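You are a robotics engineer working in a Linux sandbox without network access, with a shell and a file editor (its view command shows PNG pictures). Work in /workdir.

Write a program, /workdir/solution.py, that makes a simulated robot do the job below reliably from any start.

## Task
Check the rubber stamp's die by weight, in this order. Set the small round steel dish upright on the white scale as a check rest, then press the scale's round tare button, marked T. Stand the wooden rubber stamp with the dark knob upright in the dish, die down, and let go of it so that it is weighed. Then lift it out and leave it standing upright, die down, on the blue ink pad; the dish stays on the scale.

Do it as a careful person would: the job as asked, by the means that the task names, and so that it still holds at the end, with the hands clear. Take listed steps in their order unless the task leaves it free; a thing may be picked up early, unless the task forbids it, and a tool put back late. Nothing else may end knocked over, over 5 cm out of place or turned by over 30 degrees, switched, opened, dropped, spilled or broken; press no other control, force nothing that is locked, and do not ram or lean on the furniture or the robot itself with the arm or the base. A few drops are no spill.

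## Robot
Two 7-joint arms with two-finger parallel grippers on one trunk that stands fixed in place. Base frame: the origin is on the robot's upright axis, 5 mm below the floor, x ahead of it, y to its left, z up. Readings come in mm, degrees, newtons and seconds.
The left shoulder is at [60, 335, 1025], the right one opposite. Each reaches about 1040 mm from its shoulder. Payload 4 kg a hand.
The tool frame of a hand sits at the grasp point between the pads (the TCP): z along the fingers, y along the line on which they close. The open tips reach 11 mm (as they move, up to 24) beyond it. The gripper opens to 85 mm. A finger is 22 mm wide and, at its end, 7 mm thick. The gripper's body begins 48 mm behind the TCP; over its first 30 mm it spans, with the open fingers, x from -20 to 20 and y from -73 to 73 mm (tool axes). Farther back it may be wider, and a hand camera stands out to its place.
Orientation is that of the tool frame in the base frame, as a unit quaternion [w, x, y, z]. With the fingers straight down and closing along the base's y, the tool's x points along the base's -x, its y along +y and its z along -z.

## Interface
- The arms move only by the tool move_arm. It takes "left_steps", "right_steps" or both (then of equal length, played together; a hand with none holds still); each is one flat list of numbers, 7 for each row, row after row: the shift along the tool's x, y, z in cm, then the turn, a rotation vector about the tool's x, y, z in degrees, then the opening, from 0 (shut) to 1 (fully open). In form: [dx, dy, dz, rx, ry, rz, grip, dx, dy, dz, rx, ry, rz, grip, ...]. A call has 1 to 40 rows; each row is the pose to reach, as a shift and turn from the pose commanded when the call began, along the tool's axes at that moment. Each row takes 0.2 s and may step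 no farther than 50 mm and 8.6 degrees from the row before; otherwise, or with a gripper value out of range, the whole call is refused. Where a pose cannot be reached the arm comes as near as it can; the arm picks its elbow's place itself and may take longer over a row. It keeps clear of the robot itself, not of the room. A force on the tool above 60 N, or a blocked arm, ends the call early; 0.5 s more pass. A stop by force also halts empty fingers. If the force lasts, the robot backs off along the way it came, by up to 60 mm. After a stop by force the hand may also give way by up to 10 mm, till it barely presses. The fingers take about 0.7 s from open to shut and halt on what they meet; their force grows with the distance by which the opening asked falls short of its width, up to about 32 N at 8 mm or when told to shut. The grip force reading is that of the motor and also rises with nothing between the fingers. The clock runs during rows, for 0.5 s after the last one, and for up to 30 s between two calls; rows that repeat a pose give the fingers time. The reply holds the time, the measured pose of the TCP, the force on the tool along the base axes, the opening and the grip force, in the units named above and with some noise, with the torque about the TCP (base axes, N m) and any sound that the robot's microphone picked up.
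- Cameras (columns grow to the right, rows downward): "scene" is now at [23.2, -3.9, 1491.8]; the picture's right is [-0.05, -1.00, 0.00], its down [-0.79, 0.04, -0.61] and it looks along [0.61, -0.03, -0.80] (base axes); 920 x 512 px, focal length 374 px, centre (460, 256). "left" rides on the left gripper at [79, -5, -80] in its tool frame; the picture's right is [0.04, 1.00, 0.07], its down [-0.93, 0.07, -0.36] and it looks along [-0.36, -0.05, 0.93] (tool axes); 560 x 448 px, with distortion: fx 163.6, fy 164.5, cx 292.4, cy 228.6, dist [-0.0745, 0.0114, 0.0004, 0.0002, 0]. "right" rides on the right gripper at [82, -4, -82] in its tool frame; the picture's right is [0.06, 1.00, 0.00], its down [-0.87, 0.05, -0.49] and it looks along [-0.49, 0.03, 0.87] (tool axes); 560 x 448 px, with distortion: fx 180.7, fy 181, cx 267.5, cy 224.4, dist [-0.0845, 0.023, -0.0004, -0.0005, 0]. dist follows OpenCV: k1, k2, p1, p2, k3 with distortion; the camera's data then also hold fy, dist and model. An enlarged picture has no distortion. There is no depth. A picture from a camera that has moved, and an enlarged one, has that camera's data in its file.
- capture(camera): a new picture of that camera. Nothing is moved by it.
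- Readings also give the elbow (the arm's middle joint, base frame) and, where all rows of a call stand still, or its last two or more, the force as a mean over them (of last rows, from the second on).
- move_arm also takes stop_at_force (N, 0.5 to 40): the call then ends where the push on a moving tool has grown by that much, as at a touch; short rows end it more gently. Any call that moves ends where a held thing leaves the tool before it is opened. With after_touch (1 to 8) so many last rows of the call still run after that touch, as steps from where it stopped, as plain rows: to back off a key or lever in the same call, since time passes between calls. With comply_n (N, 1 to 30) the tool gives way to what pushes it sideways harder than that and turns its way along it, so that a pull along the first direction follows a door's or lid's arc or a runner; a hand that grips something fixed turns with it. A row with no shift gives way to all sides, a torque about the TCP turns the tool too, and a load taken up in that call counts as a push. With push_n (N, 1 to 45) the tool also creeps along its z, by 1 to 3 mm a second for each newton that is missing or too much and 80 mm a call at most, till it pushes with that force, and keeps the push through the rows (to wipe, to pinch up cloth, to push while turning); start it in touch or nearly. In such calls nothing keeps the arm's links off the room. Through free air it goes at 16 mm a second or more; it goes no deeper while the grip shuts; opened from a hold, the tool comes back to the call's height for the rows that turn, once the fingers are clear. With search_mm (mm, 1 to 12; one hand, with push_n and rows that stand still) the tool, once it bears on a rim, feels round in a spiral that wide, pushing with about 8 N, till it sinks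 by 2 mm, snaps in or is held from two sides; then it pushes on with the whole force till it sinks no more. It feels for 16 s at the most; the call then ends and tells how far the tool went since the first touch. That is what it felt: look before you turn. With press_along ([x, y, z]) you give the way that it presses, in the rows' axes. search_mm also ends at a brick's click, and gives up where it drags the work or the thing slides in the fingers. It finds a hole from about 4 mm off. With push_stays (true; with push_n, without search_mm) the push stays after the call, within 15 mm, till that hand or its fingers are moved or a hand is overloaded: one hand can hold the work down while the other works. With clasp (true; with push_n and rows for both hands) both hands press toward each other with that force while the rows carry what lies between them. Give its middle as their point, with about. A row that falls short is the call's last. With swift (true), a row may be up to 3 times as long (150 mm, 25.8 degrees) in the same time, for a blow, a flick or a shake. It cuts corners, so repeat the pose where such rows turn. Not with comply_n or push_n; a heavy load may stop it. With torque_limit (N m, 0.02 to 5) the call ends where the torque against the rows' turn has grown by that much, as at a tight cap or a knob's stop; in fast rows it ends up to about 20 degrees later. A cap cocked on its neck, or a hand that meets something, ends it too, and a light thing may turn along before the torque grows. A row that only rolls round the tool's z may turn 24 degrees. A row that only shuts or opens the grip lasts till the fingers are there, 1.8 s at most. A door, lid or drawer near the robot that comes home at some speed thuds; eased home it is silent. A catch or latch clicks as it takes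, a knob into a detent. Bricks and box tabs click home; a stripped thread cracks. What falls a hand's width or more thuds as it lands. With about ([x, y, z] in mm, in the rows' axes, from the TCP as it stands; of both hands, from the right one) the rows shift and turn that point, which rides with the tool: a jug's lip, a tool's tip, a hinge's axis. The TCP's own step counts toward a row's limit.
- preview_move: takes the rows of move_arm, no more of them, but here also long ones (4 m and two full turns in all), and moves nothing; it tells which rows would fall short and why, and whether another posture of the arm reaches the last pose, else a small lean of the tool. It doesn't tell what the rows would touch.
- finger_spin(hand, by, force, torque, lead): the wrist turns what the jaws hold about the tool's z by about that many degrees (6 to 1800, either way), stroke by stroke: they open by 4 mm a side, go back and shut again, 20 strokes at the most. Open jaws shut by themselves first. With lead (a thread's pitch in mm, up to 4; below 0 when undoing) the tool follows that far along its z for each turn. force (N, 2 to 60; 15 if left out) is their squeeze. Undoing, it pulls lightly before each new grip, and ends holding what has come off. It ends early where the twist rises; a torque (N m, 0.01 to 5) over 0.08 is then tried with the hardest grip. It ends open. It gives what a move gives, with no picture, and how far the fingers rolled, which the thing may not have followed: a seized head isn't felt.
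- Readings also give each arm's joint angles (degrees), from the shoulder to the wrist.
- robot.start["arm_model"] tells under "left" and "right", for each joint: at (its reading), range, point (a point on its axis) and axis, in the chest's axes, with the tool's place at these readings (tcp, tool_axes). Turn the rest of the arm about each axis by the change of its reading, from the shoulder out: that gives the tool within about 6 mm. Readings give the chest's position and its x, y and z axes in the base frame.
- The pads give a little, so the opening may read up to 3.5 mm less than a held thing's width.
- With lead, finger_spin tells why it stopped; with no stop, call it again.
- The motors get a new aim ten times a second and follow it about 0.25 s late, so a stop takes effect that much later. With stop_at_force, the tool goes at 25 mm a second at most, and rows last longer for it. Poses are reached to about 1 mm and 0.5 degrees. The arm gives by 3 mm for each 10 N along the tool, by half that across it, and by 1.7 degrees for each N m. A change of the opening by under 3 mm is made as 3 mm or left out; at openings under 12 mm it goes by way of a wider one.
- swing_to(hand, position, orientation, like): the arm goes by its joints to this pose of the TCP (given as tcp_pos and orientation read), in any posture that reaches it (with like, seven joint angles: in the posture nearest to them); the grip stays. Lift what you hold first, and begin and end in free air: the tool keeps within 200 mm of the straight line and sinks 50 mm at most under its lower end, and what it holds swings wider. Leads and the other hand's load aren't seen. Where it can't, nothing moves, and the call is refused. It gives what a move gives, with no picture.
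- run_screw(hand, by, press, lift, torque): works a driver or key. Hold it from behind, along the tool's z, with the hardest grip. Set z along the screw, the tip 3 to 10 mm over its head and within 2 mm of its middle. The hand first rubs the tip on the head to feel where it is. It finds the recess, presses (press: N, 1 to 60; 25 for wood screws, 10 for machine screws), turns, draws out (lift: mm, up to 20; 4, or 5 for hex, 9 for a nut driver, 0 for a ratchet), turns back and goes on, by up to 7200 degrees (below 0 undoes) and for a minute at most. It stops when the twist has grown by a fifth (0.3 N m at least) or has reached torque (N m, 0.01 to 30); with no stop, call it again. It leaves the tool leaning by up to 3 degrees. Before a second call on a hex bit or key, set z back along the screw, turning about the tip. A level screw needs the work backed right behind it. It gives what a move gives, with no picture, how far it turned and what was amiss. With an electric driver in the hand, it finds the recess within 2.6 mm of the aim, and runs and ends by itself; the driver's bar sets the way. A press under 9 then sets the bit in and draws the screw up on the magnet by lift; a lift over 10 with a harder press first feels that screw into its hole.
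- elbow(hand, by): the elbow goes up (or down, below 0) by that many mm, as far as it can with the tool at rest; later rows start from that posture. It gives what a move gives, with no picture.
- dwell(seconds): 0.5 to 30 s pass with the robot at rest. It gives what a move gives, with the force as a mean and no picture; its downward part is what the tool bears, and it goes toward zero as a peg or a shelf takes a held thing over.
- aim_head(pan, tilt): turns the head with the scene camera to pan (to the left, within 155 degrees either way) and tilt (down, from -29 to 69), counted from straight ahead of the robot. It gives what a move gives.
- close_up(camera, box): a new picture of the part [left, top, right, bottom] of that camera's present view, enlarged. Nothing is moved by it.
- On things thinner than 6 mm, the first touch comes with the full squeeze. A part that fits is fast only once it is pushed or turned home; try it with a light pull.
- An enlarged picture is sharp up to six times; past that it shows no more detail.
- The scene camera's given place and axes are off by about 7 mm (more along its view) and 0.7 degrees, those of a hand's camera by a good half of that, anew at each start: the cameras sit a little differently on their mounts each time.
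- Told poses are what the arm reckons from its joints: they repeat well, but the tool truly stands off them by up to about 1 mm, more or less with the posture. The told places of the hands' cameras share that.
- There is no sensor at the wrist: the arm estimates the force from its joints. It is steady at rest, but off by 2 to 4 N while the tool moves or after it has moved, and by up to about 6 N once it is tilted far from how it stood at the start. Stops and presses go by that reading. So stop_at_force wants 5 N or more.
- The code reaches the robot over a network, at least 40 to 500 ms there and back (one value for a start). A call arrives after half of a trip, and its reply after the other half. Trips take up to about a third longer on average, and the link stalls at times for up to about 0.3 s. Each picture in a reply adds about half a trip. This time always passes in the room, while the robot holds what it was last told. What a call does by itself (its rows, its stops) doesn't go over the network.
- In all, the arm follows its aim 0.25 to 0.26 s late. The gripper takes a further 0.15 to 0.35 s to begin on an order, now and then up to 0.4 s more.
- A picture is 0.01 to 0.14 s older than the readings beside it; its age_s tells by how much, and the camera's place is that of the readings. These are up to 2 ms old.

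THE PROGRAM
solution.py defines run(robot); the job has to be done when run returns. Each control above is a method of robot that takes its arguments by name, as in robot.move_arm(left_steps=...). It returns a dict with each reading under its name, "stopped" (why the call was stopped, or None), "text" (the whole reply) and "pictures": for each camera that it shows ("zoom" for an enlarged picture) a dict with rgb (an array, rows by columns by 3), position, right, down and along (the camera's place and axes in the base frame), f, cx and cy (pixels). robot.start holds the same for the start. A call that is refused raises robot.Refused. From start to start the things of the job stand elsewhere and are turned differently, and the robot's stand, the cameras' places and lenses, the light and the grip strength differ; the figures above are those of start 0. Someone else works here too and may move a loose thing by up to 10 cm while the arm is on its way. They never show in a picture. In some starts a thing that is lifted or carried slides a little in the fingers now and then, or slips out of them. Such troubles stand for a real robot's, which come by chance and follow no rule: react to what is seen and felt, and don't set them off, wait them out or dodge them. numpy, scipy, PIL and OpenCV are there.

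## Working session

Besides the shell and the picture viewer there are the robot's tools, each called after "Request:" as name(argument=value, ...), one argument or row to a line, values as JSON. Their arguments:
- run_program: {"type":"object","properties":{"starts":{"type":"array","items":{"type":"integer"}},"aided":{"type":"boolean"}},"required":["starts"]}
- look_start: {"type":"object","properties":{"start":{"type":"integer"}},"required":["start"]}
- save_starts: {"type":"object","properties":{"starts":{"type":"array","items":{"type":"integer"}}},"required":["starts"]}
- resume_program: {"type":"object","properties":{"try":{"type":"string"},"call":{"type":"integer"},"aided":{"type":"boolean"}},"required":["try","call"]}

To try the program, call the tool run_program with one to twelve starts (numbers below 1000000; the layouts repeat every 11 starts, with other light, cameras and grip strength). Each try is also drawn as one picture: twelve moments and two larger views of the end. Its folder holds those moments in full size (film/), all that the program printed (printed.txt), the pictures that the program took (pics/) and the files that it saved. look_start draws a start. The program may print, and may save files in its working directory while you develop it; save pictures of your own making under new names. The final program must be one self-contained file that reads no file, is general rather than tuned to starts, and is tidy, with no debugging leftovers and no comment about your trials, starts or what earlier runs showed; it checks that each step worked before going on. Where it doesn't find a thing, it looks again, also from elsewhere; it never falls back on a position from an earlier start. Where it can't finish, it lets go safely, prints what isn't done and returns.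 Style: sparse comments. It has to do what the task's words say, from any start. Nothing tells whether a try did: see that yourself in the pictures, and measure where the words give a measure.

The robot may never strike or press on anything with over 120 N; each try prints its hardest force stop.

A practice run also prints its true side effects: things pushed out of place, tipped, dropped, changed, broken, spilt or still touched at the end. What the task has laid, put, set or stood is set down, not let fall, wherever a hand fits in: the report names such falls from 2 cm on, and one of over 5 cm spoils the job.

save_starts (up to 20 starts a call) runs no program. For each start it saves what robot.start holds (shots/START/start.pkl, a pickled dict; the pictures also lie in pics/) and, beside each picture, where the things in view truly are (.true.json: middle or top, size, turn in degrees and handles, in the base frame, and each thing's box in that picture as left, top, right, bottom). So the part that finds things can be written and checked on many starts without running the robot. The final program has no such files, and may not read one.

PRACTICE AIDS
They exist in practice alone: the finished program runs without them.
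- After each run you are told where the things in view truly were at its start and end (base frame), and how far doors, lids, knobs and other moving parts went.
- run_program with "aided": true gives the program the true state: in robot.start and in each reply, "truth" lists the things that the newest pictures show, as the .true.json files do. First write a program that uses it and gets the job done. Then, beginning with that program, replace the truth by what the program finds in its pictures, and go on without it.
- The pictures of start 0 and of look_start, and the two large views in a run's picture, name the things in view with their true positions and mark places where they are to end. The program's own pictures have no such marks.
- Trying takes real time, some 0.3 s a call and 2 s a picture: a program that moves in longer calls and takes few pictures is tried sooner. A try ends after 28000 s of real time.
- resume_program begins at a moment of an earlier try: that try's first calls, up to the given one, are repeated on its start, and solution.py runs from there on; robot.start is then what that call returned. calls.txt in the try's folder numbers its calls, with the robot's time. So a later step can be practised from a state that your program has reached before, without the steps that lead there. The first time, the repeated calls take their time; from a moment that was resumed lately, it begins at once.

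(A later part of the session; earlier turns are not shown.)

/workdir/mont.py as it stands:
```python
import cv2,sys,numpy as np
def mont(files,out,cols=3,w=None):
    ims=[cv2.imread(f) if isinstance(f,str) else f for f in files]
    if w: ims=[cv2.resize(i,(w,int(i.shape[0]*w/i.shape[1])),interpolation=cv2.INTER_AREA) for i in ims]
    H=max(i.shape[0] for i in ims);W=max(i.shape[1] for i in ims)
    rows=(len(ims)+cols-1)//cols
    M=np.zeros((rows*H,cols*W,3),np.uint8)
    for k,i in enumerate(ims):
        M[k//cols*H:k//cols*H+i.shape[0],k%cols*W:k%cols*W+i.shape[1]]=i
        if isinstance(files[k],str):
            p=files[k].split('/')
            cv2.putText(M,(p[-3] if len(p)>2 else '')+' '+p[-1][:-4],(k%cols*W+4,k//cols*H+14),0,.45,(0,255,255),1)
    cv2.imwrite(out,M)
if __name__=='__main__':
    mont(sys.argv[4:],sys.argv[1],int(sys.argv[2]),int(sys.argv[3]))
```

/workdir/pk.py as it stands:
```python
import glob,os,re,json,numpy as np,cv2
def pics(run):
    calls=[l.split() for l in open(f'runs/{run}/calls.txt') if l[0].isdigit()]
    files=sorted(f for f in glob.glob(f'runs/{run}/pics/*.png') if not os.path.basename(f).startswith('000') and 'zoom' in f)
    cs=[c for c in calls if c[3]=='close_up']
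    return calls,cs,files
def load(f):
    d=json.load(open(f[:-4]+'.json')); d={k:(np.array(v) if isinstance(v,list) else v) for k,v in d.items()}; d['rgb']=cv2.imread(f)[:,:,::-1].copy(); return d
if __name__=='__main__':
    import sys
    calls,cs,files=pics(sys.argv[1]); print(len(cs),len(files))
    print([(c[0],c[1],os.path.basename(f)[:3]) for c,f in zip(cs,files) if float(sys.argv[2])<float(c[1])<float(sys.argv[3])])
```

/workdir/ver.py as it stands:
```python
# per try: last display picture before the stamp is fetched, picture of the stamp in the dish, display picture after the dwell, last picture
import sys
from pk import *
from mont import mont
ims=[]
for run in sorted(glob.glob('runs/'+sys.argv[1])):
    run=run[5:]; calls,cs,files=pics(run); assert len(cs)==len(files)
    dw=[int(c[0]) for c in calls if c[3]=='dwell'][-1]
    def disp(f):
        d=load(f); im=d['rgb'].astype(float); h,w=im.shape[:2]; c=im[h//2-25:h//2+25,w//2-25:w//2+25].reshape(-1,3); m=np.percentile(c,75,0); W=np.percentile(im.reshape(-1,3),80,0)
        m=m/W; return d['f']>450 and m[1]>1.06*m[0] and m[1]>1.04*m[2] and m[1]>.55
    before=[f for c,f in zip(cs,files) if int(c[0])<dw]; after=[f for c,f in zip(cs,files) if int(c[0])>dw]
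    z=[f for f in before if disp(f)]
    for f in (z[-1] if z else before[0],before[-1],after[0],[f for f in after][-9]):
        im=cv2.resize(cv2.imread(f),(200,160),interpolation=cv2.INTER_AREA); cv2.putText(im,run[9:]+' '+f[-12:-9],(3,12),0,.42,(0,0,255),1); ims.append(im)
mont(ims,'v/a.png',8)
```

View /workdir/v/a.png

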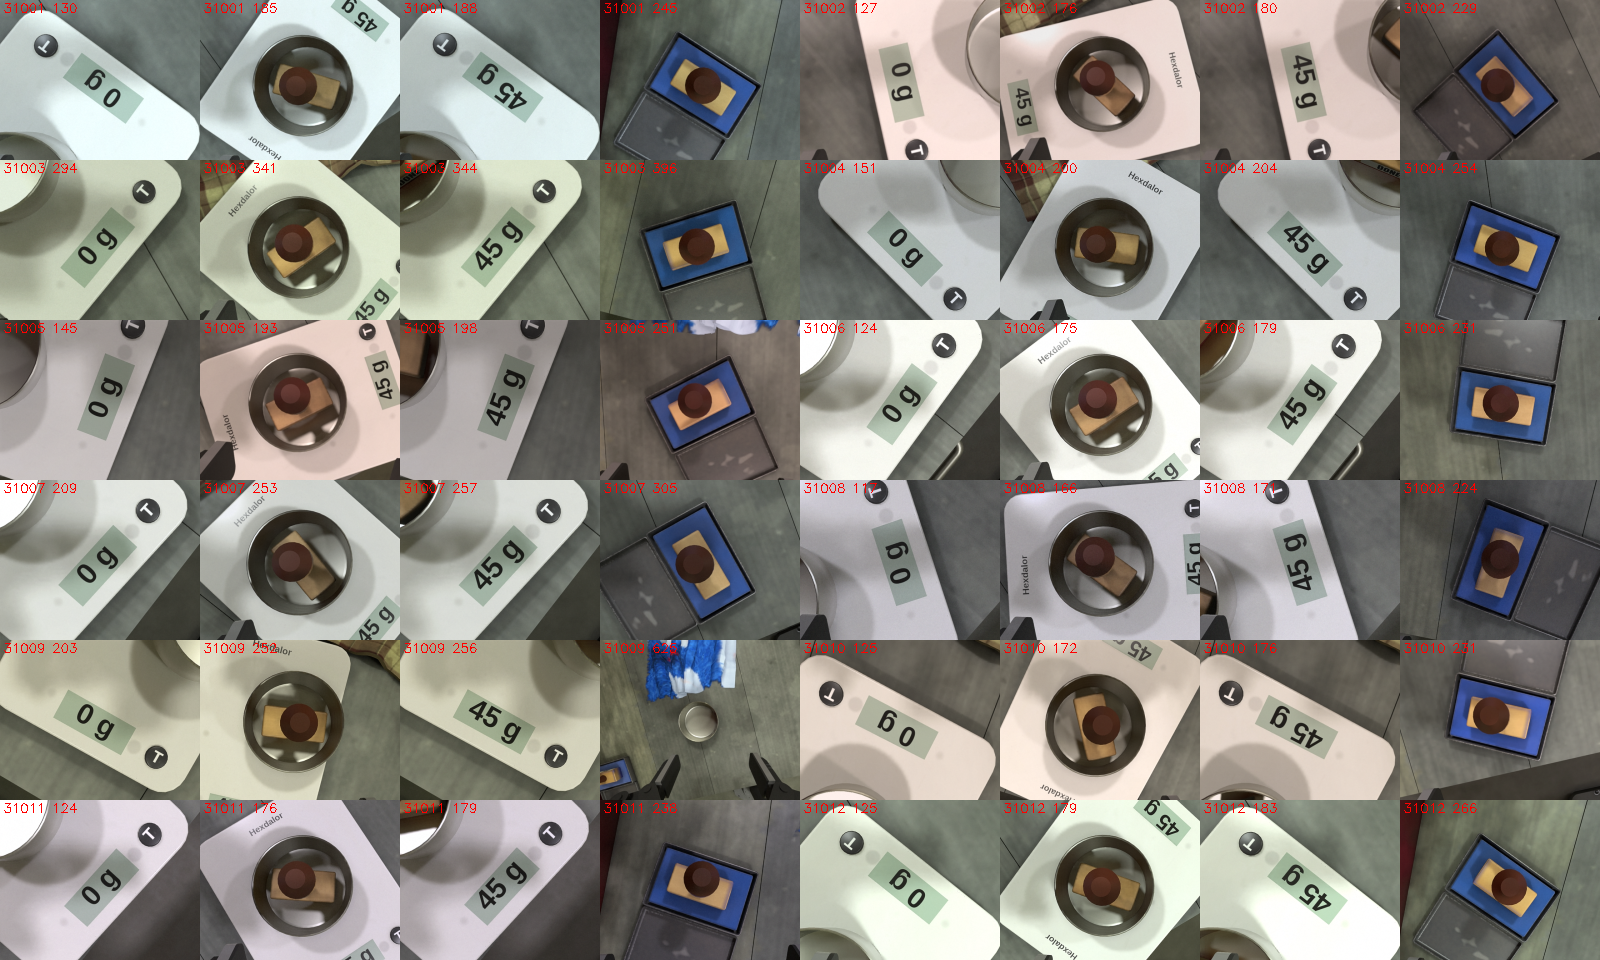

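Request:
run_program(
  starts=[470001,470002,470003,470004,470005,470006,470007,470008,470009,470010,470011,470012],
)

```text
start 470001: the program ran to its end; ended at 361 s after 238 calls; force stops 0; side effects: none; picture: runs/025_start470001/film.png
truly, at the start (base frame, mm): steel thinner dish middle [821.0, -362.0, 777.0], turned 0.0 degrees; kitchen scale middle [708.0, -26.0, 766.0], turned 159.0 degrees; kitchen scale tare button middle [688.0, 74.0, 776.0], slid to -0.0 (shut 0.0, open 2.0); rubber stamp middle [641.0, 209.0, 796.0], turned 25.0 degrees; ink pad top [602.0, 269.0, 771.0], turned 21.0 degrees; ink pad middle [589.0, 303.0, 765.0], turned 21.0 degrees
truly, at the end (base frame, mm): steel thinner dish middle [706.0, -35.0, 795.0], turned 11.0 degrees; kitchen scale middle [708.0, -26.0, 766.0], turned 159.0 degrees; kitchen scale tare button middle [688.0, 74.0, 776.0], slid to -0.0 (shut 0.0, open 2.0); rubber stamp middle [603.0, 270.0, 810.0], turned 22.0 degrees; ink pad top [602.0, 269.0, 771.0], turned 21.0 degrees; ink pad middle [589.0, 303.0, 765.0], turned 21.0 degrees
truly, parts that move: kitchen scale tare button slides from 0 (shut) to 2 (open) mm: -0 at the start, -0 to 1.7 on the way, -0 at the end; left bench drawer slides from 0 (shut) to 320 (open) mm: 0 at the start, 0 to 0 on the way, 0 at the end
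Done.

start 470002: the program ran to its end; ended at 376 s after 241 calls; force stops 0; side effects: none; picture: runs/025_start470002/film.png
truly, at the start (base frame, mm): steel thinner dish middle [720.0, -408.0, 768.0], turned 27.0 degrees; kitchen scale middle [794.0, -10.0, 757.0], turned -66.0 degrees; kitchen scale tare button middle [738.0, -94.0, 767.0], slid to -0.0 (shut 0.0, open 2.0); rubber stamp middle [631.0, 233.0, 786.0], turned -122.0 degrees; ink pad top [651.0, 435.0, 761.0], turned 125.0 degrees; rubber band middle [835.0, -536.0, 749.0]; rubber band middle [852.0, -561.0, 748.0]; rubber band middle [808.0, -632.0, 750.0]; rubber band middle [819.0, -642.0, 749.0]
truly, at the end (base frame, mm): steel thinner dish middle [806.0, -7.0, 786.0], turned 91.0 degrees; kitchen scale middle [795.0, -9.0, 757.0], turned -66.0 degrees; rubber stamp middle [653.0, 434.0, 801.0], turned -52.0 degrees; ink pad top [651.0, 435.0, 762.0], turned 125.0 degrees; ink pad middle [622.0, 414.0, 756.0], turned 125.0 degrees
truly, parts that move: kitchen scale tare button slides from 0 (shut) to 2 (open) mm: -0 at the start, -0 to 0.1 on the way, -0 at the end; left bench drawer slides from 0 (shut) to 320 (open) mm: 0 at the start, 0 to 0 on the way, 0 at the end; press lamp switch turns from -12 (shut) to 12 (open) degrees: -12 at the start, -12 to -12 on the way, -12 at the end
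Done.

start 470003: the program ran to its end; ended at 360 s after 238 calls; force stops 0; side effects: none; picture: runs/025_start470003/film.png
truly, at the start (base frame, mm): steel thinner dish middle [760.0, -346.0, 766.0], turned 7.0 degrees; kitchen scale middle [776.0, 24.0, 756.0], turned -154.0 degrees; kitchen scale tare button middle [689.0, 77.0, 765.0], slid to -0.0 (shut 0.0, open 2.0); rubber stamp middle [749.0, 305.0, 785.0], turned -132.0 degrees; ink pad top [668.0, 354.0, 760.0], turned 65.0 degrees; ink pad middle [635.0, 369.0, 754.0], turned 65.0 degrees; wooden ink paddle middle [668.0, -895.0, 861.0], turned -88.0 degrees; paddle tin middle [640.0, -896.0, 801.0], turned -88.0 degrees; cardboard disc middle [766.0, -724.0, 748.0], turned -88.0 degrees; rubber band middle [775.0, -647.0, 748.0]; rubber band middle [786.0, -657.0, 748.0]
truly, at the end (base frame, mm): steel thinner dish middle [780.0, 17.0, 785.0], turned 70.0 degrees; kitchen scale middle [776.0, 23.0, 756.0], turned -154.0 degrees; rubber stamp middle [667.0, 353.0, 799.0], turned -116.0 degrees; ink pad top [668.0, 354.0, 760.0], turned 65.0 degrees; ink pad middle [635.0, 369.0, 754.0], turned 65.0 degrees
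truly, parts that move: kitchen scale tare button slides from 0 (shut) to 2 (open) mm: -0 at the start, -0 to 2 on the way, -0 at the end; left bench drawer slides from 0 (shut) to 320 (open) mm: 0 at the start, 0 to 0 on the way, 0 at the end
Done.

start 470004: the program ran to its end; ended at 357 s after 240 calls; force stops 0; side effects: none; picture: runs/025_start470004/film.png
truly, at the start (base frame, mm): steel thinner dish middle [703.0, -302.0, 761.0], turned -20.0 degrees; kitchen scale middle [671.0, -62.0, 750.0], turned -6.0 degrees; kitchen scale tare button middle [716.0, -154.0, 760.0], slid to -0.0 (shut 0.0, open 2.0); rubber stamp middle [661.0, 163.0, 780.0], turned 78.0 degrees; ink pad top [741.0, 371.0, 755.0], turned 120.0 degrees; ink pad middle [710.0, 353.0, 749.0], turned 120.0 degrees; left bench drawer middle [738.0, 143.0, 587.0], slid to 0.0 (shut 0.0, open 320.0)
truly, at the end (base frame, mm): steel thinner dish middle [672.0, -55.0, 779.0], turned -4.0 degrees; kitchen scale middle [671.0, -62.0, 750.0], turned -6.0 degrees; kitchen scale tare button middle [716.0, -154.0, 760.0], slid to -0.0 (shut 0.0, open 2.0); rubber stamp middle [742.0, 371.0, 794.0], turned 121.0 degrees; ink pad top [741.0, 371.0, 755.0], turned 120.0 degrees
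truly, parts that move: kitchen scale tare button slides from 0 (shut) to 2 (open) mm: -0 at the start, -0 to 1.7 on the way, -0 at the end; left bench drawer slides from 0 (shut) to 320 (open) mm: 0 at the start, 0 to 0 on the way, 0 at the end
Done.

start 470005: the program ran to its end; ended at 444 s after 238 calls; force stops 0; side effects: none; picture: runs/025_start470005/film.png
truly, at the start (base frame, mm): steel thinner dish middle [628.0, -378.0, 779.0], turned 77.0 degrees; kitchen scale middle [665.0, -16.0, 768.0], turned -85.0 degrees; kitchen scale tare button middle [584.0, -78.0, 778.0], slid to -0.0 (shut 0.0, open 2.0); rubber stamp middle [733.0, 264.0, 798.0], turned 120.0 degrees; ink pad top [615.0, 398.0, 773.0], turned -103.0 degrees; checked cloth middle [858.0, -163.0, 761.0], its own corners [[814.0, -33.0, 761.0], [814.0, -301.0, 761.0], [789.0, -275.0, 763.0], [836.0, -19.0, 762.0]], 50% lying open; ink pad middle [650.0, 390.0, 767.0], turned -103.0 degrees
truly, at the end (base frame, mm): steel thinner dish middle [674.0, -16.0, 797.0], turned 112.0 degrees; kitchen scale middle [665.0, -16.0, 768.0], turned -85.0 degrees; kitchen scale tare button middle [584.0, -78.0, 778.0], slid to -0.0 (shut 0.0, open 2.0); rubber stamp middle [614.0, 398.0, 812.0], turned 77.0 degrees; ink pad top [615.0, 398.0, 773.0], turned -103.0 degrees; ink pad middle [650.0, 390.0, 767.0], turned -103.0 degrees
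truly, parts that move: kitchen scale tare button slides from 0 (shut) to 2 (open) mm: -0 at the start, -0 to 2 on the way, -0 at the end; left bench drawer slides from 0 (shut) to 320 (open) mm: 0 at the start, 0 to 0 on the way, 0 at the end
Done.

start 470006: the program ran to its end; ended at 352 s after 248 calls; force stops 0; side effects: none; picture: runs/025_start470006/film.png
truly, at the start (base frame, mm): steel thinner dish middle [696.0, -451.0, 778.0], turned 139.0 degrees; kitchen scale middle [654.0, -106.0, 767.0], turned -93.0 degrees; kitchen scale tare button middle [565.0, -156.0, 777.0], slid to -0.0 (shut 0.0, open 2.0); rubber stamp middle [677.0, 78.0, 797.0], turned 136.0 degrees; ink pad top [611.0, 255.0, 772.0], turned 9.0 degrees; ink pad middle [605.0, 291.0, 766.0], turned 9.0 degrees; checked cloth middle [845.0, -147.0, 761.0], its own corners [[803.0, -17.0, 761.0], [800.0, -285.0, 760.0], [775.0, -259.0, 762.0], [825.0, -3.0, 762.0]], 50% lying open; left bench drawer middle [687.0, 80.0, 604.0], slid to 0.0 (shut 0.0, open 320.0); rubber band middle [762.0, -628.0, 760.0]
truly, at the end (base frame, mm): steel thinner dish middle [664.0, -106.0, 796.0], turned 167.0 degrees; kitchen scale middle [654.0, -106.0, 767.0], turned -93.0 degrees; kitchen scale tare button middle [565.0, -156.0, 777.0], slid to -0.0 (shut 0.0, open 2.0); rubber stamp middle [610.0, 255.0, 811.0], turned -171.0 degrees; ink pad top [611.0, 255.0, 772.0], turned 9.0 degrees; ink pad middle [605.0, 291.0, 766.0], turned 9.0 degrees
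truly, parts that move: kitchen scale tare button slides from 0 (shut) to 2 (open) mm: -0 at the start, -0 to 1.1 on the way, -0 at the end; left bench drawer slides from 0 (shut) to 320 (open) mm: 0 at the start, 0 to 0 on the way, 0 at the end
Done.

start 470007: the program ran to its end; ended at 373 s after 234 calls; force stops 0; side effects: none; picture: runs/025_start470007/film.png
truly, at the start (base frame, mm): steel thinner dish middle [697.0, -225.0, 776.0], turned -170.0 degrees; kitchen scale middle [681.0, -25.0, 765.0], turned -25.0 degrees; kitchen scale tare button middle [695.0, -127.0, 775.0], slid to -0.0 (shut 0.0, open 2.0); rubber stamp middle [727.0, 234.0, 795.0], turned -112.0 degrees; ink pad top [614.0, 465.0, 770.0], turned 176.0 degrees; ink pad middle [611.0, 429.0, 764.0], turned 176.0 degrees
truly, at the end (base frame, mm): steel thinner dish middle [686.0, -19.0, 794.0], turned -149.0 degrees; kitchen scale middle [681.0, -25.0, 765.0], turned -25.0 degrees; kitchen scale tare button middle [695.0, -127.0, 775.0], slid to -0.0 (shut 0.0, open 2.0); rubber stamp middle [613.0, 464.0, 809.0], turned 178.0 degrees; ink pad top [614.0, 465.0, 770.0], turned 176.0 degrees; ink pad middle [611.0, 429.0, 764.0], turned 176.0 degrees
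truly, parts that move: kitchen scale tare button slides from 0 (shut) to 2 (open) mm: -0 at the start, -0 to 1.9 on the way, -0 at the end; left bench drawer slides from 0 (shut) to 320 (open) mm: 0 at the start, 0 to 0 on the way, 0 at the end
Done.

start 470008: the program ran to its end; ended at 393 s after 246 calls; force stops 0; side effects: none; picture: runs/025_start470008/film.png
truly, at the start (base frame, mm): steel thinner dish middle [648.0, -510.0, 775.0], turned -57.0 degrees; kitchen scale middle [661.0, -124.0, 764.0], turned -90.0 degrees; kitchen scale tare button middle [575.0, -179.0, 774.0], slid to -0.0 (shut 0.0, open 2.0); rubber stamp middle [574.0, 107.0, 794.0], turned 100.0 degrees; ink pad top [676.0, 427.0, 769.0], turned 87.0 degrees; left bench drawer middle [681.0, 47.0, 601.0], slid to 0.0 (shut 0.0, open 320.0); ink pad middle [640.0, 429.0, 763.0], turned 87.0 degrees; checked cloth middle [823.0, -191.0, 758.0], its own corners [[790.0, -58.0, 758.0], [769.0, -325.0, 758.0], [746.0, -297.0, 759.0], [813.0, -45.0, 759.0]], 50% lying open
truly, at the end (base frame, mm): steel thinner dish middle [670.0, -124.0, 793.0], turned -15.0 degrees; kitchen scale middle [661.0, -124.0, 764.0], turned -90.0 degrees; kitchen scale tare button middle [575.0, -179.0, 774.0], slid to -0.0 (shut 0.0, open 2.0); rubber stamp middle [677.0, 426.0, 808.0], turned 86.0 degrees; ink pad top [677.0, 427.0, 769.0], turned 87.0 degrees; ink pad middle [641.0, 429.0, 763.0], turned 87.0 degrees
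truly, parts that move: kitchen scale tare button slides from 0 (shut) to 2 (open) mm: -0 at the start, -0 to 2 on the way, -0 at the end; left bench drawer slides from 0 (shut) to 320 (open) mm: 0 at the start, 0 to 0 on the way, 0 at the end; press lamp switch turns from -12 (shut) to 12 (open) degrees: -12 at the start, -12 to -12 on the way, -12 at the end
Done.

start 470009: the program ran to its end; ended at 430 s after 293 calls; force stops 0; side effects: none; picture: runs/025_start470009/film.png
truly, at the start (base frame, mm): steel thinner dish middle [742.0, -509.0, 777.0], turned -11.0 degrees; kitchen scale middle [638.0, -187.0, 766.0], turned 76.0 degrees; rubber stamp middle [686.0, -25.0, 796.0], turned 15.0 degrees; ink pad top [635.0, 206.0, 771.0], turned -123.0 degrees; ink pad middle [665.0, 187.0, 765.0], turned -123.0 degrees
truly, at the end (base frame, mm): steel thinner dish middle [630.0, -187.0, 795.0], turned 23.0 degrees; kitchen scale middle [638.0, -187.0, 766.0], turned 76.0 degrees; rubber stamp middle [633.0, 206.0, 810.0], turned 56.0 degrees; ink pad top [635.0, 207.0, 771.0], turned -123.0 degrees; ink pad middle [665.0, 187.0, 765.0], turned -123.0 degrees
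truly, parts that move: kitchen scale tare button slides from 0 (shut) to 2 (open) mm: -0 at the start, -0 to 1.2 on the way, -0 at the end; left bench drawer slides from 0 (shut) to 320 (open) mm: 0 at the start, 0 to 0 on the way, 0 at the end; press lamp switch turns from -12 (shut) to 12 (open) degrees: -12 at the start, -12 to -12 on the way, -12 at the end
Setback: the dish slipped out of the fingers
Setback: the stamp slipped out of the fingers
Done.

start 470010: the program ran to its end; ended at 421 s after 260 calls; force stops 0; side effects: none; picture: runs/025_start470010/film.png
truly, at the start (base frame, mm): steel thinner dish middle [789.0, -289.0, 762.0], turned 119.0 degrees; kitchen scale middle [692.0, -49.0, 750.0], turned -90.0 degrees; kitchen scale tare button middle [605.0, -103.0, 761.0], slid to -0.0 (shut 0.0, open 2.0); rubber stamp middle [676.0, 266.0, 780.0], turned 46.0 degrees; ink pad top [749.0, 600.0, 755.0], turned 84.0 degrees
truly, at the end (base frame, mm): steel thinner dish middle [700.0, -48.0, 780.0], turned 137.0 degrees; kitchen scale middle [692.0, -49.0, 750.0], turned -90.0 degrees; kitchen scale tare button middle [605.0, -103.0, 761.0], slid to -0.0 (shut 0.0, open 2.0); rubber stamp middle [750.0, 600.0, 795.0], turned 83.0 degrees; ink pad top [749.0, 600.0, 756.0], turned 84.0 degrees
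truly, parts that move: kitchen scale tare button slides from 0 (shut) to 2 (open) mm: -0 at the start, -0 to 0.6 on the way, -0 at the end; left bench drawer slides from 0 (shut) to 320 (open) mm: 0 at the start, 0 to 0 on the way, 0 at the end
Setback: the dish is no longer where it was
Done.

start 470011: the program ran to its end; ended at 391 s after 268 calls; force stops 0; side effects: none; picture: runs/025_start470011/film.png
truly, at the start (base frame, mm): steel thinner dish middle [805.0, -356.0, 778.0], turned -37.0 degrees; kitchen scale middle [655.0, -26.0, 767.0], turned 27.0 degrees; kitchen scale tare button middle [742.0, -78.0, 777.0], slid to -0.0 (shut 0.0, open 2.0); rubber stamp middle [608.0, 406.0, 797.0], turned -137.0 degrees; ink pad top [674.0, 569.0, 772.0], turned 76.0 degrees
truly, at the end (base frame, mm): steel thinner dish middle [651.0, -20.0, 796.0], turned -37.0 degrees; kitchen scale middle [655.0, -26.0, 767.0], turned 27.0 degrees; kitchen scale tare button middle [742.0, -78.0, 777.0], slid to -0.0 (shut 0.0, open 2.0); rubber stamp middle [675.0, 567.0, 811.0], turned -104.0 degrees; ink pad top [675.0, 569.0, 772.0], turned 76.0 degrees
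truly, parts that move: kitchen scale tare button slides from 0 (shut) to 2 (open) mm: -0 at the start, -0 to 0.2 on the way, -0 at the end; left bench drawer slides from 0 (shut) to 320 (open) mm: 0 at the start, 0 to 0 on the way, 0 at the end
Setback: the dish is no longer where it was
Done.

start 470012: the program ran to its end; ended at 355 s after 238 calls; force stops 0; side effects: none; picture: runs/025_start470012/film.png
truly, at the start (base frame, mm): steel thinner dish middle [821.0, -362.0, 777.0], turned 0.0 degrees; kitchen scale middle [708.0, -26.0, 766.0], turned 159.0 degrees; kitchen scale tare button middle [688.0, 74.0, 776.0], slid to -0.0 (shut 0.0, open 2.0); rubber stamp middle [641.0, 209.0, 796.0], turned 25.0 degrees; ink pad top [602.0, 269.0, 771.0], turned 21.0 degrees; ink pad middle [589.0, 303.0, 765.0], turned 21.0 degrees; left bench drawer middle [671.0, 115.0, 603.0], slid to 0.0 (shut 0.0, open 320.0); wooden ink paddle middle [704.0, -935.0, 872.0], turned -83.0 degrees; paddle tin middle [675.0, -939.0, 812.0], turned -83.0 degrees
truly, at the end (base frame, mm): steel thinner dish middle [706.0, -36.0, 795.0], turned 11.0 degrees; kitchen scale middle [708.0, -26.0, 766.0], turned 159.0 degrees; kitchen scale tare button middle [688.0, 74.0, 776.0], slid to -0.0 (shut 0.0, open 2.0); rubber stamp middle [602.0, 270.0, 810.0], turned 21.0 degrees; ink pad top [602.0, 269.0, 771.0], turned 21.0 degrees; ink pad middle [589.0, 303.0, 765.0], turned 21.0 degrees
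truly, parts that move: kitchen scale tare button slides from 0 (shut) to 2 (open) mm: -0 at the start, -0 to 2 on the way, -0 at the end; left bench drawer slides from 0 (shut) to 320 (open) mm: 0 at the start, 0 to 0 on the way, 0 at the end; press lamp switch turns from -12 (shut) to 12 (open) degrees: -12 at the start, -12 to -12 on the way, -12 at the end
Done.
```

```bash
cd /workdir && python ver.py '025_*'; md5sum solution.py runs/025_start470001/solution.py; grep -nE "truth|open\(|pickle|_log|TEST|FOOL" solution.py
```

```text
5f551e1428a8baad5651f6cc6a72d0e3  solution.py
5f551e1428a8baad5651f6cc6a72d0e3  runs/025_start470001/solution.py
```

View /workdir/v/a.png

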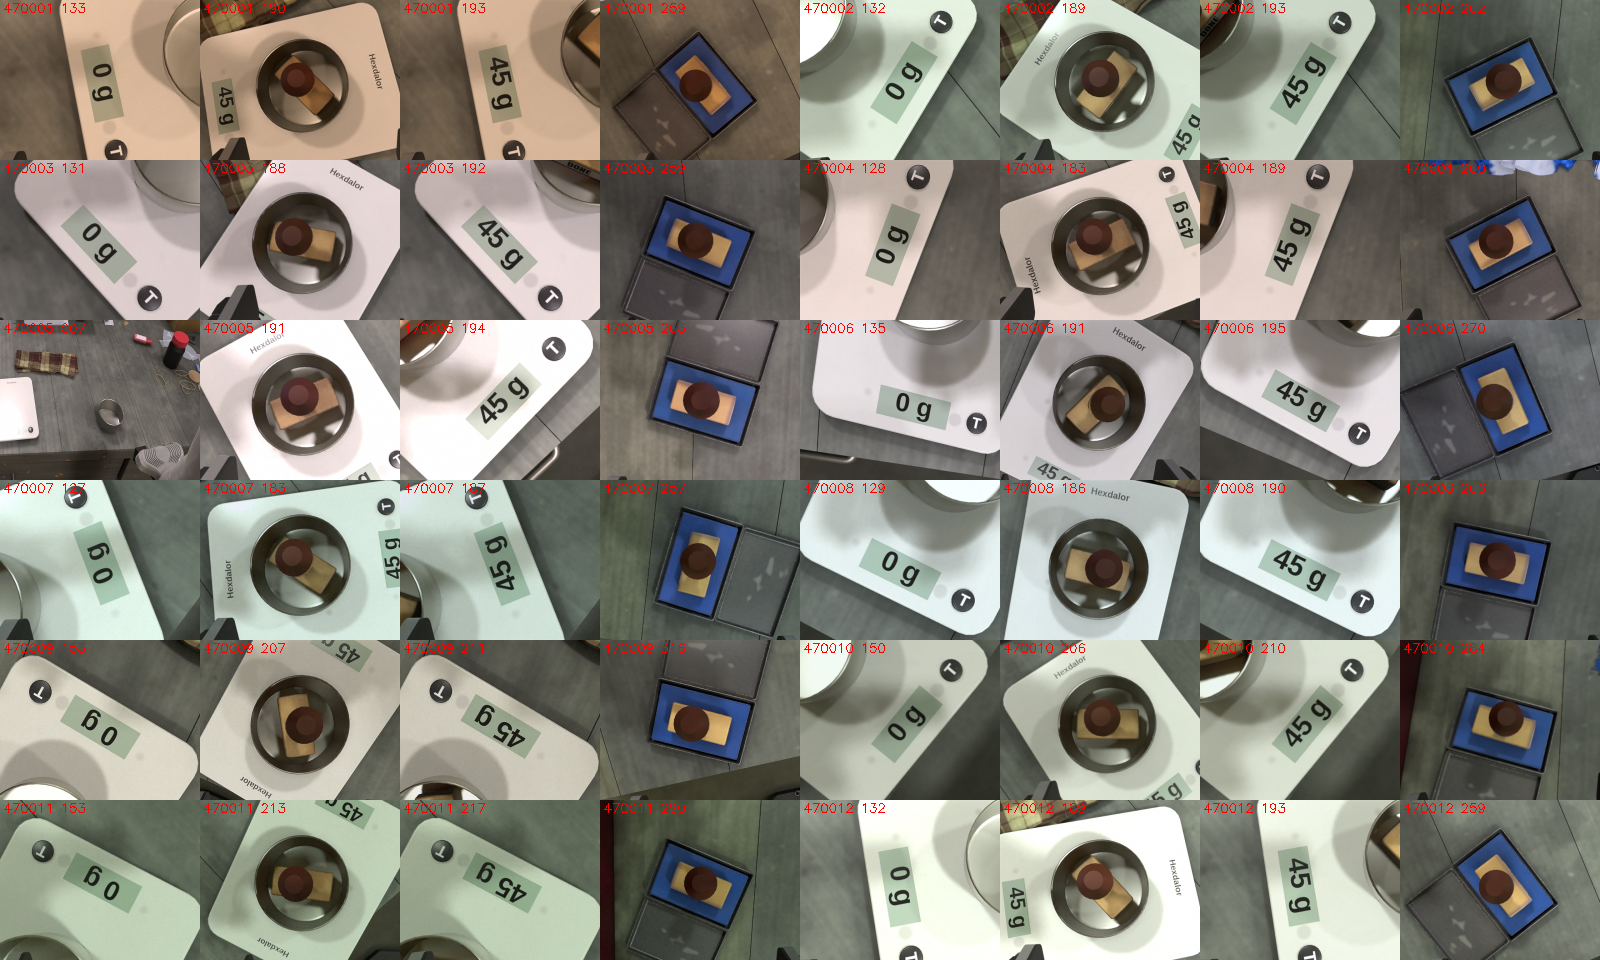

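Request:
run_program(
  starts=[815001,815002,815003,815004,815005,815006,815007,815008,815009,815010,815011,815012],
)

```text
start 815001: the program ran to its end; ended at 391 s after 247 calls; force stops 0; side effects: none; picture: runs/026_start815001/film.png
truly, at the start (base frame, mm): steel thinner dish middle [647.0, -511.0, 775.0], turned -57.0 degrees; kitchen scale middle [661.0, -125.0, 764.0], turned -90.0 degrees; kitchen scale tare button middle [575.0, -180.0, 774.0], slid to -0.0 (shut 0.0, open 2.0); rubber stamp middle [574.0, 107.0, 794.0], turned 100.0 degrees; ink pad top [676.0, 427.0, 769.0], turned 87.0 degrees; wooden ink paddle middle [543.0, -995.0, 871.0], turned -93.0 degrees; cardboard disc middle [605.0, -795.0, 757.0], turned -50.0 degrees; paddle tin middle [515.0, -994.0, 810.0], turned -93.0 degrees; rubber band middle [671.0, -758.0, 757.0]; rubber band middle [681.0, -769.0, 757.0]
truly, at the end (base frame, mm): steel thinner dish middle [671.0, -127.0, 793.0], turned -14.0 degrees; kitchen scale middle [661.0, -125.0, 764.0], turned -90.0 degrees; kitchen scale tare button middle [575.0, -180.0, 774.0], slid to -0.0 (shut 0.0, open 2.0); rubber stamp middle [678.0, 426.0, 808.0], turned 87.0 degrees; ink pad top [676.0, 427.0, 769.0], turned 87.0 degrees; ink pad middle [641.0, 429.0, 763.0], turned 87.0 degrees
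truly, parts that move: kitchen scale tare button slides from 0 (shut) to 2 (open) mm: -0 at the start, -0 to 0.5 on the way, -0 at the end; left bench drawer slides from 0 (shut) to 320 (open) mm: 0 at the start, 0 to 0 on the way, 0 at the end
Done.

start 815002: the program ran to its end; ended at 361 s after 243 calls; force stops 0; side effects: none; picture: runs/026_start815002/film.png
truly, at the start (base frame, mm): steel thinner dish middle [742.0, -510.0, 777.0], turned -11.0 degrees; kitchen scale middle [638.0, -187.0, 766.0], turned 76.0 degrees; kitchen scale tare button middle [735.0, -155.0, 776.0], slid to -0.0 (shut 0.0, open 2.0); rubber stamp middle [686.0, -25.0, 796.0], turned 15.0 degrees; ink pad top [635.0, 206.0, 771.0], turned -123.0 degrees; ink pad middle [665.0, 186.0, 765.0], turned -123.0 degrees; wooden ink paddle middle [508.0, -1065.0, 872.0], turned -97.0 degrees; cardboard disc middle [582.0, -894.0, 758.0], turned -109.0 degrees; paddle tin middle [479.0, -1061.0, 812.0], turned -97.0 degrees
truly, at the end (base frame, mm): steel thinner dish middle [630.0, -185.0, 795.0], turned 23.0 degrees; kitchen scale middle [638.0, -187.0, 766.0], turned 76.0 degrees; kitchen scale tare button middle [735.0, -155.0, 776.0], slid to -0.0 (shut 0.0, open 2.0); rubber stamp middle [635.0, 208.0, 810.0], turned 56.0 degrees; ink pad top [635.0, 206.0, 771.0], turned -123.0 degrees; ink pad middle [665.0, 186.0, 765.0], turned -123.0 degrees
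truly, parts that move: kitchen scale tare button slides from 0 (shut) to 2 (open) mm: -0 at the start, -0 to 1 on the way, -0 at the end; left bench drawer slides from 0 (shut) to 320 (open) mm: 0 at the start, 0 to 0 on the way, 0 at the end
Done.

start 815003: the program ran to its end; ended at 450 s after 241 calls; force stops 0; side effects: none; picture: runs/026_start815003/film.png
truly, at the start (base frame, mm): steel thinner dish middle [789.0, -289.0, 762.0], turned 119.0 degrees; kitchen scale middle [692.0, -49.0, 750.0], turned -90.0 degrees; kitchen scale tare button middle [605.0, -103.0, 761.0], slid to -0.0 (shut 0.0, open 2.0); rubber stamp middle [676.0, 266.0, 780.0], turned 46.0 degrees; ink pad top [749.0, 600.0, 755.0], turned 84.0 degrees
truly, at the end (base frame, mm): steel thinner dish middle [700.0, -49.0, 780.0], turned 137.0 degrees; kitchen scale middle [692.0, -49.0, 750.0], turned -90.0 degrees; kitchen scale tare button middle [605.0, -103.0, 761.0], slid to -0.0 (shut 0.0, open 2.0); rubber stamp middle [751.0, 600.0, 795.0], turned 82.0 degrees; ink pad top [749.0, 600.0, 756.0], turned 84.0 degrees
truly, parts that move: kitchen scale tare button slides from 0 (shut) to 2 (open) mm: -0 at the start, -0 to 1.5 on the way, -0 at the end; left bench drawer slides from 0 (shut) to 320 (open) mm: 0 at the start, 0 to 0 on the way, 0 at the end
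Done.

start 815004: the program ran to its end; ended at 480 s after 250 calls; force stops 0; side effects: none; picture: runs/026_start815004/film.png
truly, at the start (base frame, mm): steel thinner dish middle [805.0, -356.0, 778.0], turned -37.0 degrees; kitchen scale middle [655.0, -26.0, 767.0], turned 27.0 degrees; kitchen scale tare button middle [742.0, -78.0, 777.0], slid to -0.0 (shut 0.0, open 2.0); rubber stamp middle [608.0, 406.0, 797.0], turned -137.0 degrees; ink pad top [674.0, 569.0, 772.0], turned 76.0 degrees; ink pad middle [639.0, 577.0, 766.0], turned 76.0 degrees; cardboard disc middle [776.0, -712.0, 760.0], turned 81.0 degrees
truly, at the end (base frame, mm): steel thinner dish middle [652.0, -22.0, 796.0], turned -4.0 degrees; kitchen scale middle [655.0, -26.0, 767.0], turned 27.0 degrees; kitchen scale tare button middle [742.0, -78.0, 777.0], slid to -0.0 (shut 0.0, open 2.0); rubber stamp middle [673.0, 568.0, 811.0], turned -104.0 degrees; ink pad top [674.0, 569.0, 772.0], turned 76.0 degrees
truly, parts that move: kitchen scale tare button slides from 0 (shut) to 2 (open) mm: -0 at the start, -0 to 1.9 on the way, -0 at the end; left bench drawer slides from 0 (shut) to 320 (open) mm: 0 at the start, 0 to 0 on the way, 0 at the end
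Done.

start 815005: the program ran to its end; ended at 402 s after 237 calls; force stops 0; side effects: none; picture: runs/026_start815005/film.png
truly, at the start (base frame, mm): steel thinner dish middle [821.0, -362.0, 777.0], turned 0.0 degrees; kitchen scale middle [708.0, -26.0, 766.0], turned 159.0 degrees; rubber stamp middle [641.0, 209.0, 796.0], turned 25.0 degrees; ink pad top [602.0, 269.0, 771.0], turned 21.0 degrees; ink pad middle [589.0, 303.0, 765.0], turned 21.0 degrees
truly, at the end (base frame, mm): steel thinner dish middle [706.0, -34.0, 795.0], turned 11.0 degrees; kitchen scale middle [708.0, -26.0, 766.0], turned 159.0 degrees; rubber stamp middle [601.0, 269.0, 810.0], turned 21.0 degrees; ink pad top [602.0, 269.0, 771.0], turned 21.0 degrees; ink pad middle [589.0, 303.0, 765.0], turned 21.0 degrees
truly, parts that move: kitchen scale tare button slides from 0 (shut) to 2 (open) mm: -0 at the start, -0 to 2 on the way, -0 at the end; left bench drawer slides from 0 (shut) to 320 (open) mm: 0 at the start, 0 to 0 on the way, 0 at the end
Done.

start 815006: the program ran to its end; ended at 429 s after 270 calls; force stops 0; side effects: none; picture: runs/026_start815006/film.png
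truly, at the start (base frame, mm): steel thinner dish middle [720.0, -408.0, 768.0], turned 27.0 degrees; kitchen scale middle [794.0, -10.0, 757.0], turned -66.0 degrees; kitchen scale tare button middle [738.0, -94.0, 767.0], slid to -0.0 (shut 0.0, open 2.0); rubber stamp middle [631.0, 233.0, 786.0], turned -122.0 degrees; ink pad top [651.0, 435.0, 761.0], turned 125.0 degrees; ink pad middle [622.0, 414.0, 756.0], turned 125.0 degrees; wooden ink paddle middle [704.0, -881.0, 863.0], turned -87.0 degrees; paddle tin middle [676.0, -882.0, 802.0], turned -87.0 degrees; cardboard disc middle [738.0, -704.0, 749.0], turned 34.0 degrees
truly, at the end (base frame, mm): steel thinner dish middle [803.0, -8.0, 786.0], turned 88.0 degrees; kitchen scale middle [795.0, -10.0, 757.0], turned -66.0 degrees; kitchen scale tare button middle [738.0, -94.0, 767.0], slid to -0.0 (shut 0.0, open 2.0); rubber stamp middle [649.0, 436.0, 801.0], turned -55.0 degrees; ink pad top [651.0, 435.0, 762.0], turned 125.0 degrees; ink pad middle [622.0, 414.0, 756.0], turned 125.0 degrees
truly, parts that move: kitchen scale tare button slides from 0 (shut) to 2 (open) mm: -0 at the start, -0 to 0.6 on the way, -0 at the end; left bench drawer slides from 0 (shut) to 320 (open) mm: 0 at the start, 0 to 0 on the way, 0 at the end
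Setback: the stamp slipped out of the fingers
Done.

start 815007: the program ran to its end; ended at 393 s after 238 calls; force stops 0; side effects: none; picture: runs/026_start815007/film.png
truly, at the start (base frame, mm): steel thinner dish middle [760.0, -346.0, 766.0], turned 7.0 degrees; kitchen scale middle [776.0, 24.0, 756.0], turned -154.0 degrees; kitchen scale tare button middle [689.0, 77.0, 765.0], slid to -0.0 (shut 0.0, open 2.0); rubber stamp middle [749.0, 305.0, 785.0], turned -132.0 degrees; ink pad top [668.0, 354.0, 760.0], turned 65.0 degrees; ink pad middle [635.0, 369.0, 754.0], turned 65.0 degrees
truly, at the end (base frame, mm): steel thinner dish middle [780.0, 15.0, 785.0], turned 71.0 degrees; kitchen scale middle [776.0, 24.0, 756.0], turned -154.0 degrees; kitchen scale tare button middle [689.0, 77.0, 765.0], slid to -0.0 (shut 0.0, open 2.0); rubber stamp middle [668.0, 353.0, 799.0], turned -115.0 degrees; ink pad top [668.0, 354.0, 760.0], turned 65.0 degrees; ink pad middle [635.0, 369.0, 754.0], turned 65.0 degrees
truly, parts that move: kitchen scale tare button slides from 0 (shut) to 2 (open) mm: -0 at the start, -0 to 2 on the way, -0 at the end; left bench drawer slides from 0 (shut) to 320 (open) mm: 0 at the start, 0 to 0 on the way, 0 at the end
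Done.

start 815008: the program ran to its end; ended at 431 s after 285 calls; force stops 0; side effects: none; picture: runs/026_start815008/film.png
truly, at the start (base frame, mm): steel thinner dish middle [703.0, -302.0, 761.0], turned -21.0 degrees; kitchen scale middle [671.0, -62.0, 750.0], turned -6.0 degrees; kitchen scale tare button middle [716.0, -154.0, 760.0], slid to -0.0 (shut 0.0, open 2.0); rubber stamp middle [661.0, 163.0, 780.0], turned 78.0 degrees; ink pad top [742.0, 371.0, 755.0], turned 120.0 degrees; checked cloth middle [906.0, -78.0, 743.0], its own corners [[858.0, 50.0, 744.0], [867.0, -218.0, 743.0], [841.0, -192.0, 745.0], [880.0, 65.0, 745.0]], 50% lying open
truly, at the end (base frame, mm): steel thinner dish middle [671.0, -56.0, 779.0], turned 20.0 degrees; kitchen scale middle [671.0, -62.0, 750.0], turned -6.0 degrees; kitchen scale tare button middle [716.0, -154.0, 760.0], slid to -0.0 (shut 0.0, open 2.0); rubber stamp middle [741.0, 369.0, 794.0], turned 122.0 degrees; ink pad top [742.0, 371.0, 755.0], turned 120.0 degrees
truly, parts that move: kitchen scale tare button slides from 0 (shut) to 2 (open) mm: -0 at the start, -0 to 0.5 on the way, -0 at the end; left bench drawer slides from 0 (shut) to 320 (open) mm: 0 at the start, 0 to 0 on the way, 0 at the end
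Setback: the dish is no longer where it was
Setback: the dish is sliding out of the fingers
Done.

start 815009: the program ran to its end; ended at 452 s after 307 calls; force stops 0; side effects: none; picture: runs/026_start815009/film.png
truly, at the start (base frame, mm): steel thinner dish middle [628.0, -378.0, 779.0], turned 77.0 degrees; kitchen scale middle [665.0, -16.0, 768.0], turned -85.0 degrees; kitchen scale tare button middle [584.0, -78.0, 778.0], slid to -0.0 (shut 0.0, open 2.0); rubber stamp middle [733.0, 264.0, 798.0], turned 120.0 degrees; ink pad top [615.0, 398.0, 773.0], turned -103.0 degrees; checked cloth middle [858.0, -163.0, 761.0], its own corners [[814.0, -33.0, 761.0], [814.0, -301.0, 761.0], [789.0, -275.0, 763.0], [836.0, -19.0, 762.0]], 50% lying open
truly, at the end (base frame, mm): steel thinner dish middle [675.0, -15.0, 797.0], turned 114.0 degrees; kitchen scale middle [665.0, -16.0, 768.0], turned -85.0 degrees; kitchen scale tare button middle [584.0, -78.0, 778.0], slid to -0.0 (shut 0.0, open 2.0); rubber stamp middle [614.0, 397.0, 812.0], turned 77.0 degrees; ink pad top [616.0, 399.0, 773.0], turned -103.0 degrees; ink pad middle [651.0, 391.0, 767.0], turned -103.0 degrees
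truly, parts that move: kitchen scale tare button slides from 0 (shut) to 2 (open) mm: -0 at the start, -0 to 0.4 on the way, -0 at the end; left bench drawer slides from 0 (shut) to 320 (open) mm: 0 at the start, 0 to 0 on the way, 0 at the end
Setback: something is in the way of the right hand
Setback: the dish has left its place on the scale
Done.

start 815010: the program ran to its end; ended at 344 s after 231 calls; force stops 0; side effects: none; picture: runs/026_start815010/film.png
truly, at the start (base frame, mm): steel thinner dish middle [696.0, -451.0, 778.0], turned 139.0 degrees; kitchen scale middle [654.0, -106.0, 767.0], turned -93.0 degrees; kitchen scale tare button middle [565.0, -156.0, 777.0], slid to -0.0 (shut 0.0, open 2.0); rubber stamp middle [677.0, 78.0, 797.0], turned 136.0 degrees; ink pad top [611.0, 255.0, 772.0], turned 9.0 degrees; ink pad middle [605.0, 291.0, 766.0], turned 9.0 degrees; rubber band middle [762.0, -628.0, 760.0]; checked cloth middle [845.0, -147.0, 761.0], its own corners [[803.0, -17.0, 761.0], [800.0, -285.0, 760.0], [775.0, -259.0, 762.0], [825.0, -3.0, 762.0]], 50% lying open
truly, at the end (base frame, mm): steel thinner dish middle [662.0, -108.0, 796.0], turned 161.0 degrees; kitchen scale middle [654.0, -106.0, 767.0], turned -93.0 degrees; kitchen scale tare button middle [565.0, -156.0, 777.0], slid to -0.0 (shut 0.0, open 2.0); rubber stamp middle [610.0, 257.0, 811.0], turned -171.0 degrees; ink pad top [611.0, 255.0, 772.0], turned 9.0 degrees; ink pad middle [605.0, 291.0, 766.0], turned 9.0 degrees
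truly, parts that move: kitchen scale tare button slides from 0 (shut) to 2 (open) mm: -0 at the start, -0 to 1 on the way, -0 at the end; left bench drawer slides from 0 (shut) to 320 (open) mm: 0 at the start, 0 to 0 on the way, 0 at the end
Done.

start 815011: the program ran to its end; ended at 411 s after 256 calls; force stops 0; side effects: none; picture: runs/026_start815011/film.png
truly, at the start (base frame, mm): steel thinner dish middle [697.0, -225.0, 776.0], turned -170.0 degrees; kitchen scale middle [681.0, -25.0, 765.0], turned -25.0 degrees; kitchen scale tare button middle [695.0, -126.0, 775.0], slid to -0.0 (shut 0.0, open 2.0); rubber stamp middle [727.0, 234.0, 795.0], turned -112.0 degrees; ink pad top [614.0, 465.0, 770.0], turned 176.0 degrees; ink pad middle [611.0, 430.0, 764.0], turned 176.0 degrees
truly, at the end (base frame, mm): steel thinner dish middle [685.0, -17.0, 794.0], turned -150.0 degrees; kitchen scale middle [681.0, -25.0, 765.0], turned -25.0 degrees; kitchen scale tare button middle [695.0, -126.0, 775.0], slid to -0.0 (shut 0.0, open 2.0); rubber stamp middle [613.0, 465.0, 809.0], turned 176.0 degrees; ink pad top [614.0, 465.0, 770.0], turned 176.0 degrees; ink pad middle [611.0, 430.0, 764.0], turned 176.0 degrees
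truly, parts that move: kitchen scale tare button slides from 0 (shut) to 2 (open) mm: -0 at the start, -0 to 0.1 on the way, -0 at the end; left bench drawer slides from 0 (shut) to 320 (open) mm: 0 at the start, 0 to 0 on the way, 0 at the end
Setback: the dish is no longer where it was
Done.

start 815012: the program ran to its end; ended at 483 s after 247 calls; force stops 0; side effects: none; picture: runs/026_start815012/film.png
truly, at the start (base frame, mm): steel thinner dish middle [647.0, -511.0, 775.0], turned -57.0 degrees; kitchen scale middle [661.0, -125.0, 764.0], turned -90.0 degrees; kitchen scale tare button middle [575.0, -180.0, 774.0], slid to -0.0 (shut 0.0, open 2.0); rubber stamp middle [574.0, 107.0, 794.0], turned 100.0 degrees; ink pad top [676.0, 427.0, 769.0], turned 87.0 degrees; wooden ink paddle middle [543.0, -995.0, 871.0], turned -93.0 degrees; cardboard disc middle [605.0, -795.0, 757.0], turned -50.0 degrees; paddle tin middle [515.0, -994.0, 810.0], turned -93.0 degrees; ink pad middle [641.0, 429.0, 763.0], turned 87.0 degrees; rubber band middle [671.0, -758.0, 757.0]; rubber band middle [681.0, -769.0, 757.0]; rubber band middle [691.0, -767.0, 756.0]
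truly, at the end (base frame, mm): steel thinner dish middle [670.0, -123.0, 793.0], turned -13.0 degrees; kitchen scale middle [661.0, -125.0, 764.0], turned -90.0 degrees; kitchen scale tare button middle [575.0, -180.0, 774.0], slid to -0.0 (shut 0.0, open 2.0); rubber stamp middle [677.0, 425.0, 808.0], turned 86.0 degrees; ink pad top [677.0, 427.0, 769.0], turned 87.0 degrees; ink pad middle [641.0, 429.0, 763.0], turned 87.0 degrees
truly, parts that move: kitchen scale tare button slides from 0 (shut) to 2 (open) mm: -0 at the start, -0 to 1.6 on the way, -0 at the end; left bench drawer slides from 0 (shut) to 320 (open) mm: 0 at the start, 0 to 0 on the way, 0 at the end
Done.
```

```bash
cd /workdir && md5sum solution.py && ls && ls -d */026_* 2>/dev/null | head -20; python ver.py '026_*'
```

```text
5f551e1428a8baad5651f6cc6a72d0e3  solution.py
aided1.py
aims.pkl
build.sh
cal.pkl
calbest.pkl
cl.py
e1.py
e2.py
e3.py
e4.py
e40.py
e41.py
e42.py
e43.py
e44.py
e5.py
ed.py
ev.py
final.py
js.py
lg.sh
lgs.sh
lint.py
mont.py
ov.py
pics
pk.py
probe.py
runs
shots
show.py
solution.py
src
start0
t1.py
t10.py
t11.py
t12.py
t13.py
t14.py
t15.py
t16.py
t17.py
t18.py
t19.py
t2.py
t20.py
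t21.py
t22.py
t23.py
t24.py
t25.py
t26.py
t27.py
t28.py
t3.py
t4.py
t5.py
t6.py
t7.py
t8.py
t9.py
tab.py
tab2.py
util.py
v
ver.py
vw.py
runs/026_start815001
runs/026_start815002
runs/026_start815003
runs/026_start815004
runs/026_start815005
runs/026_start815006
runs/026_start815007
runs/026_start815008
runs/026_start815009
runs/026_start815010
runs/026_start815011
runs/026_start815012
```

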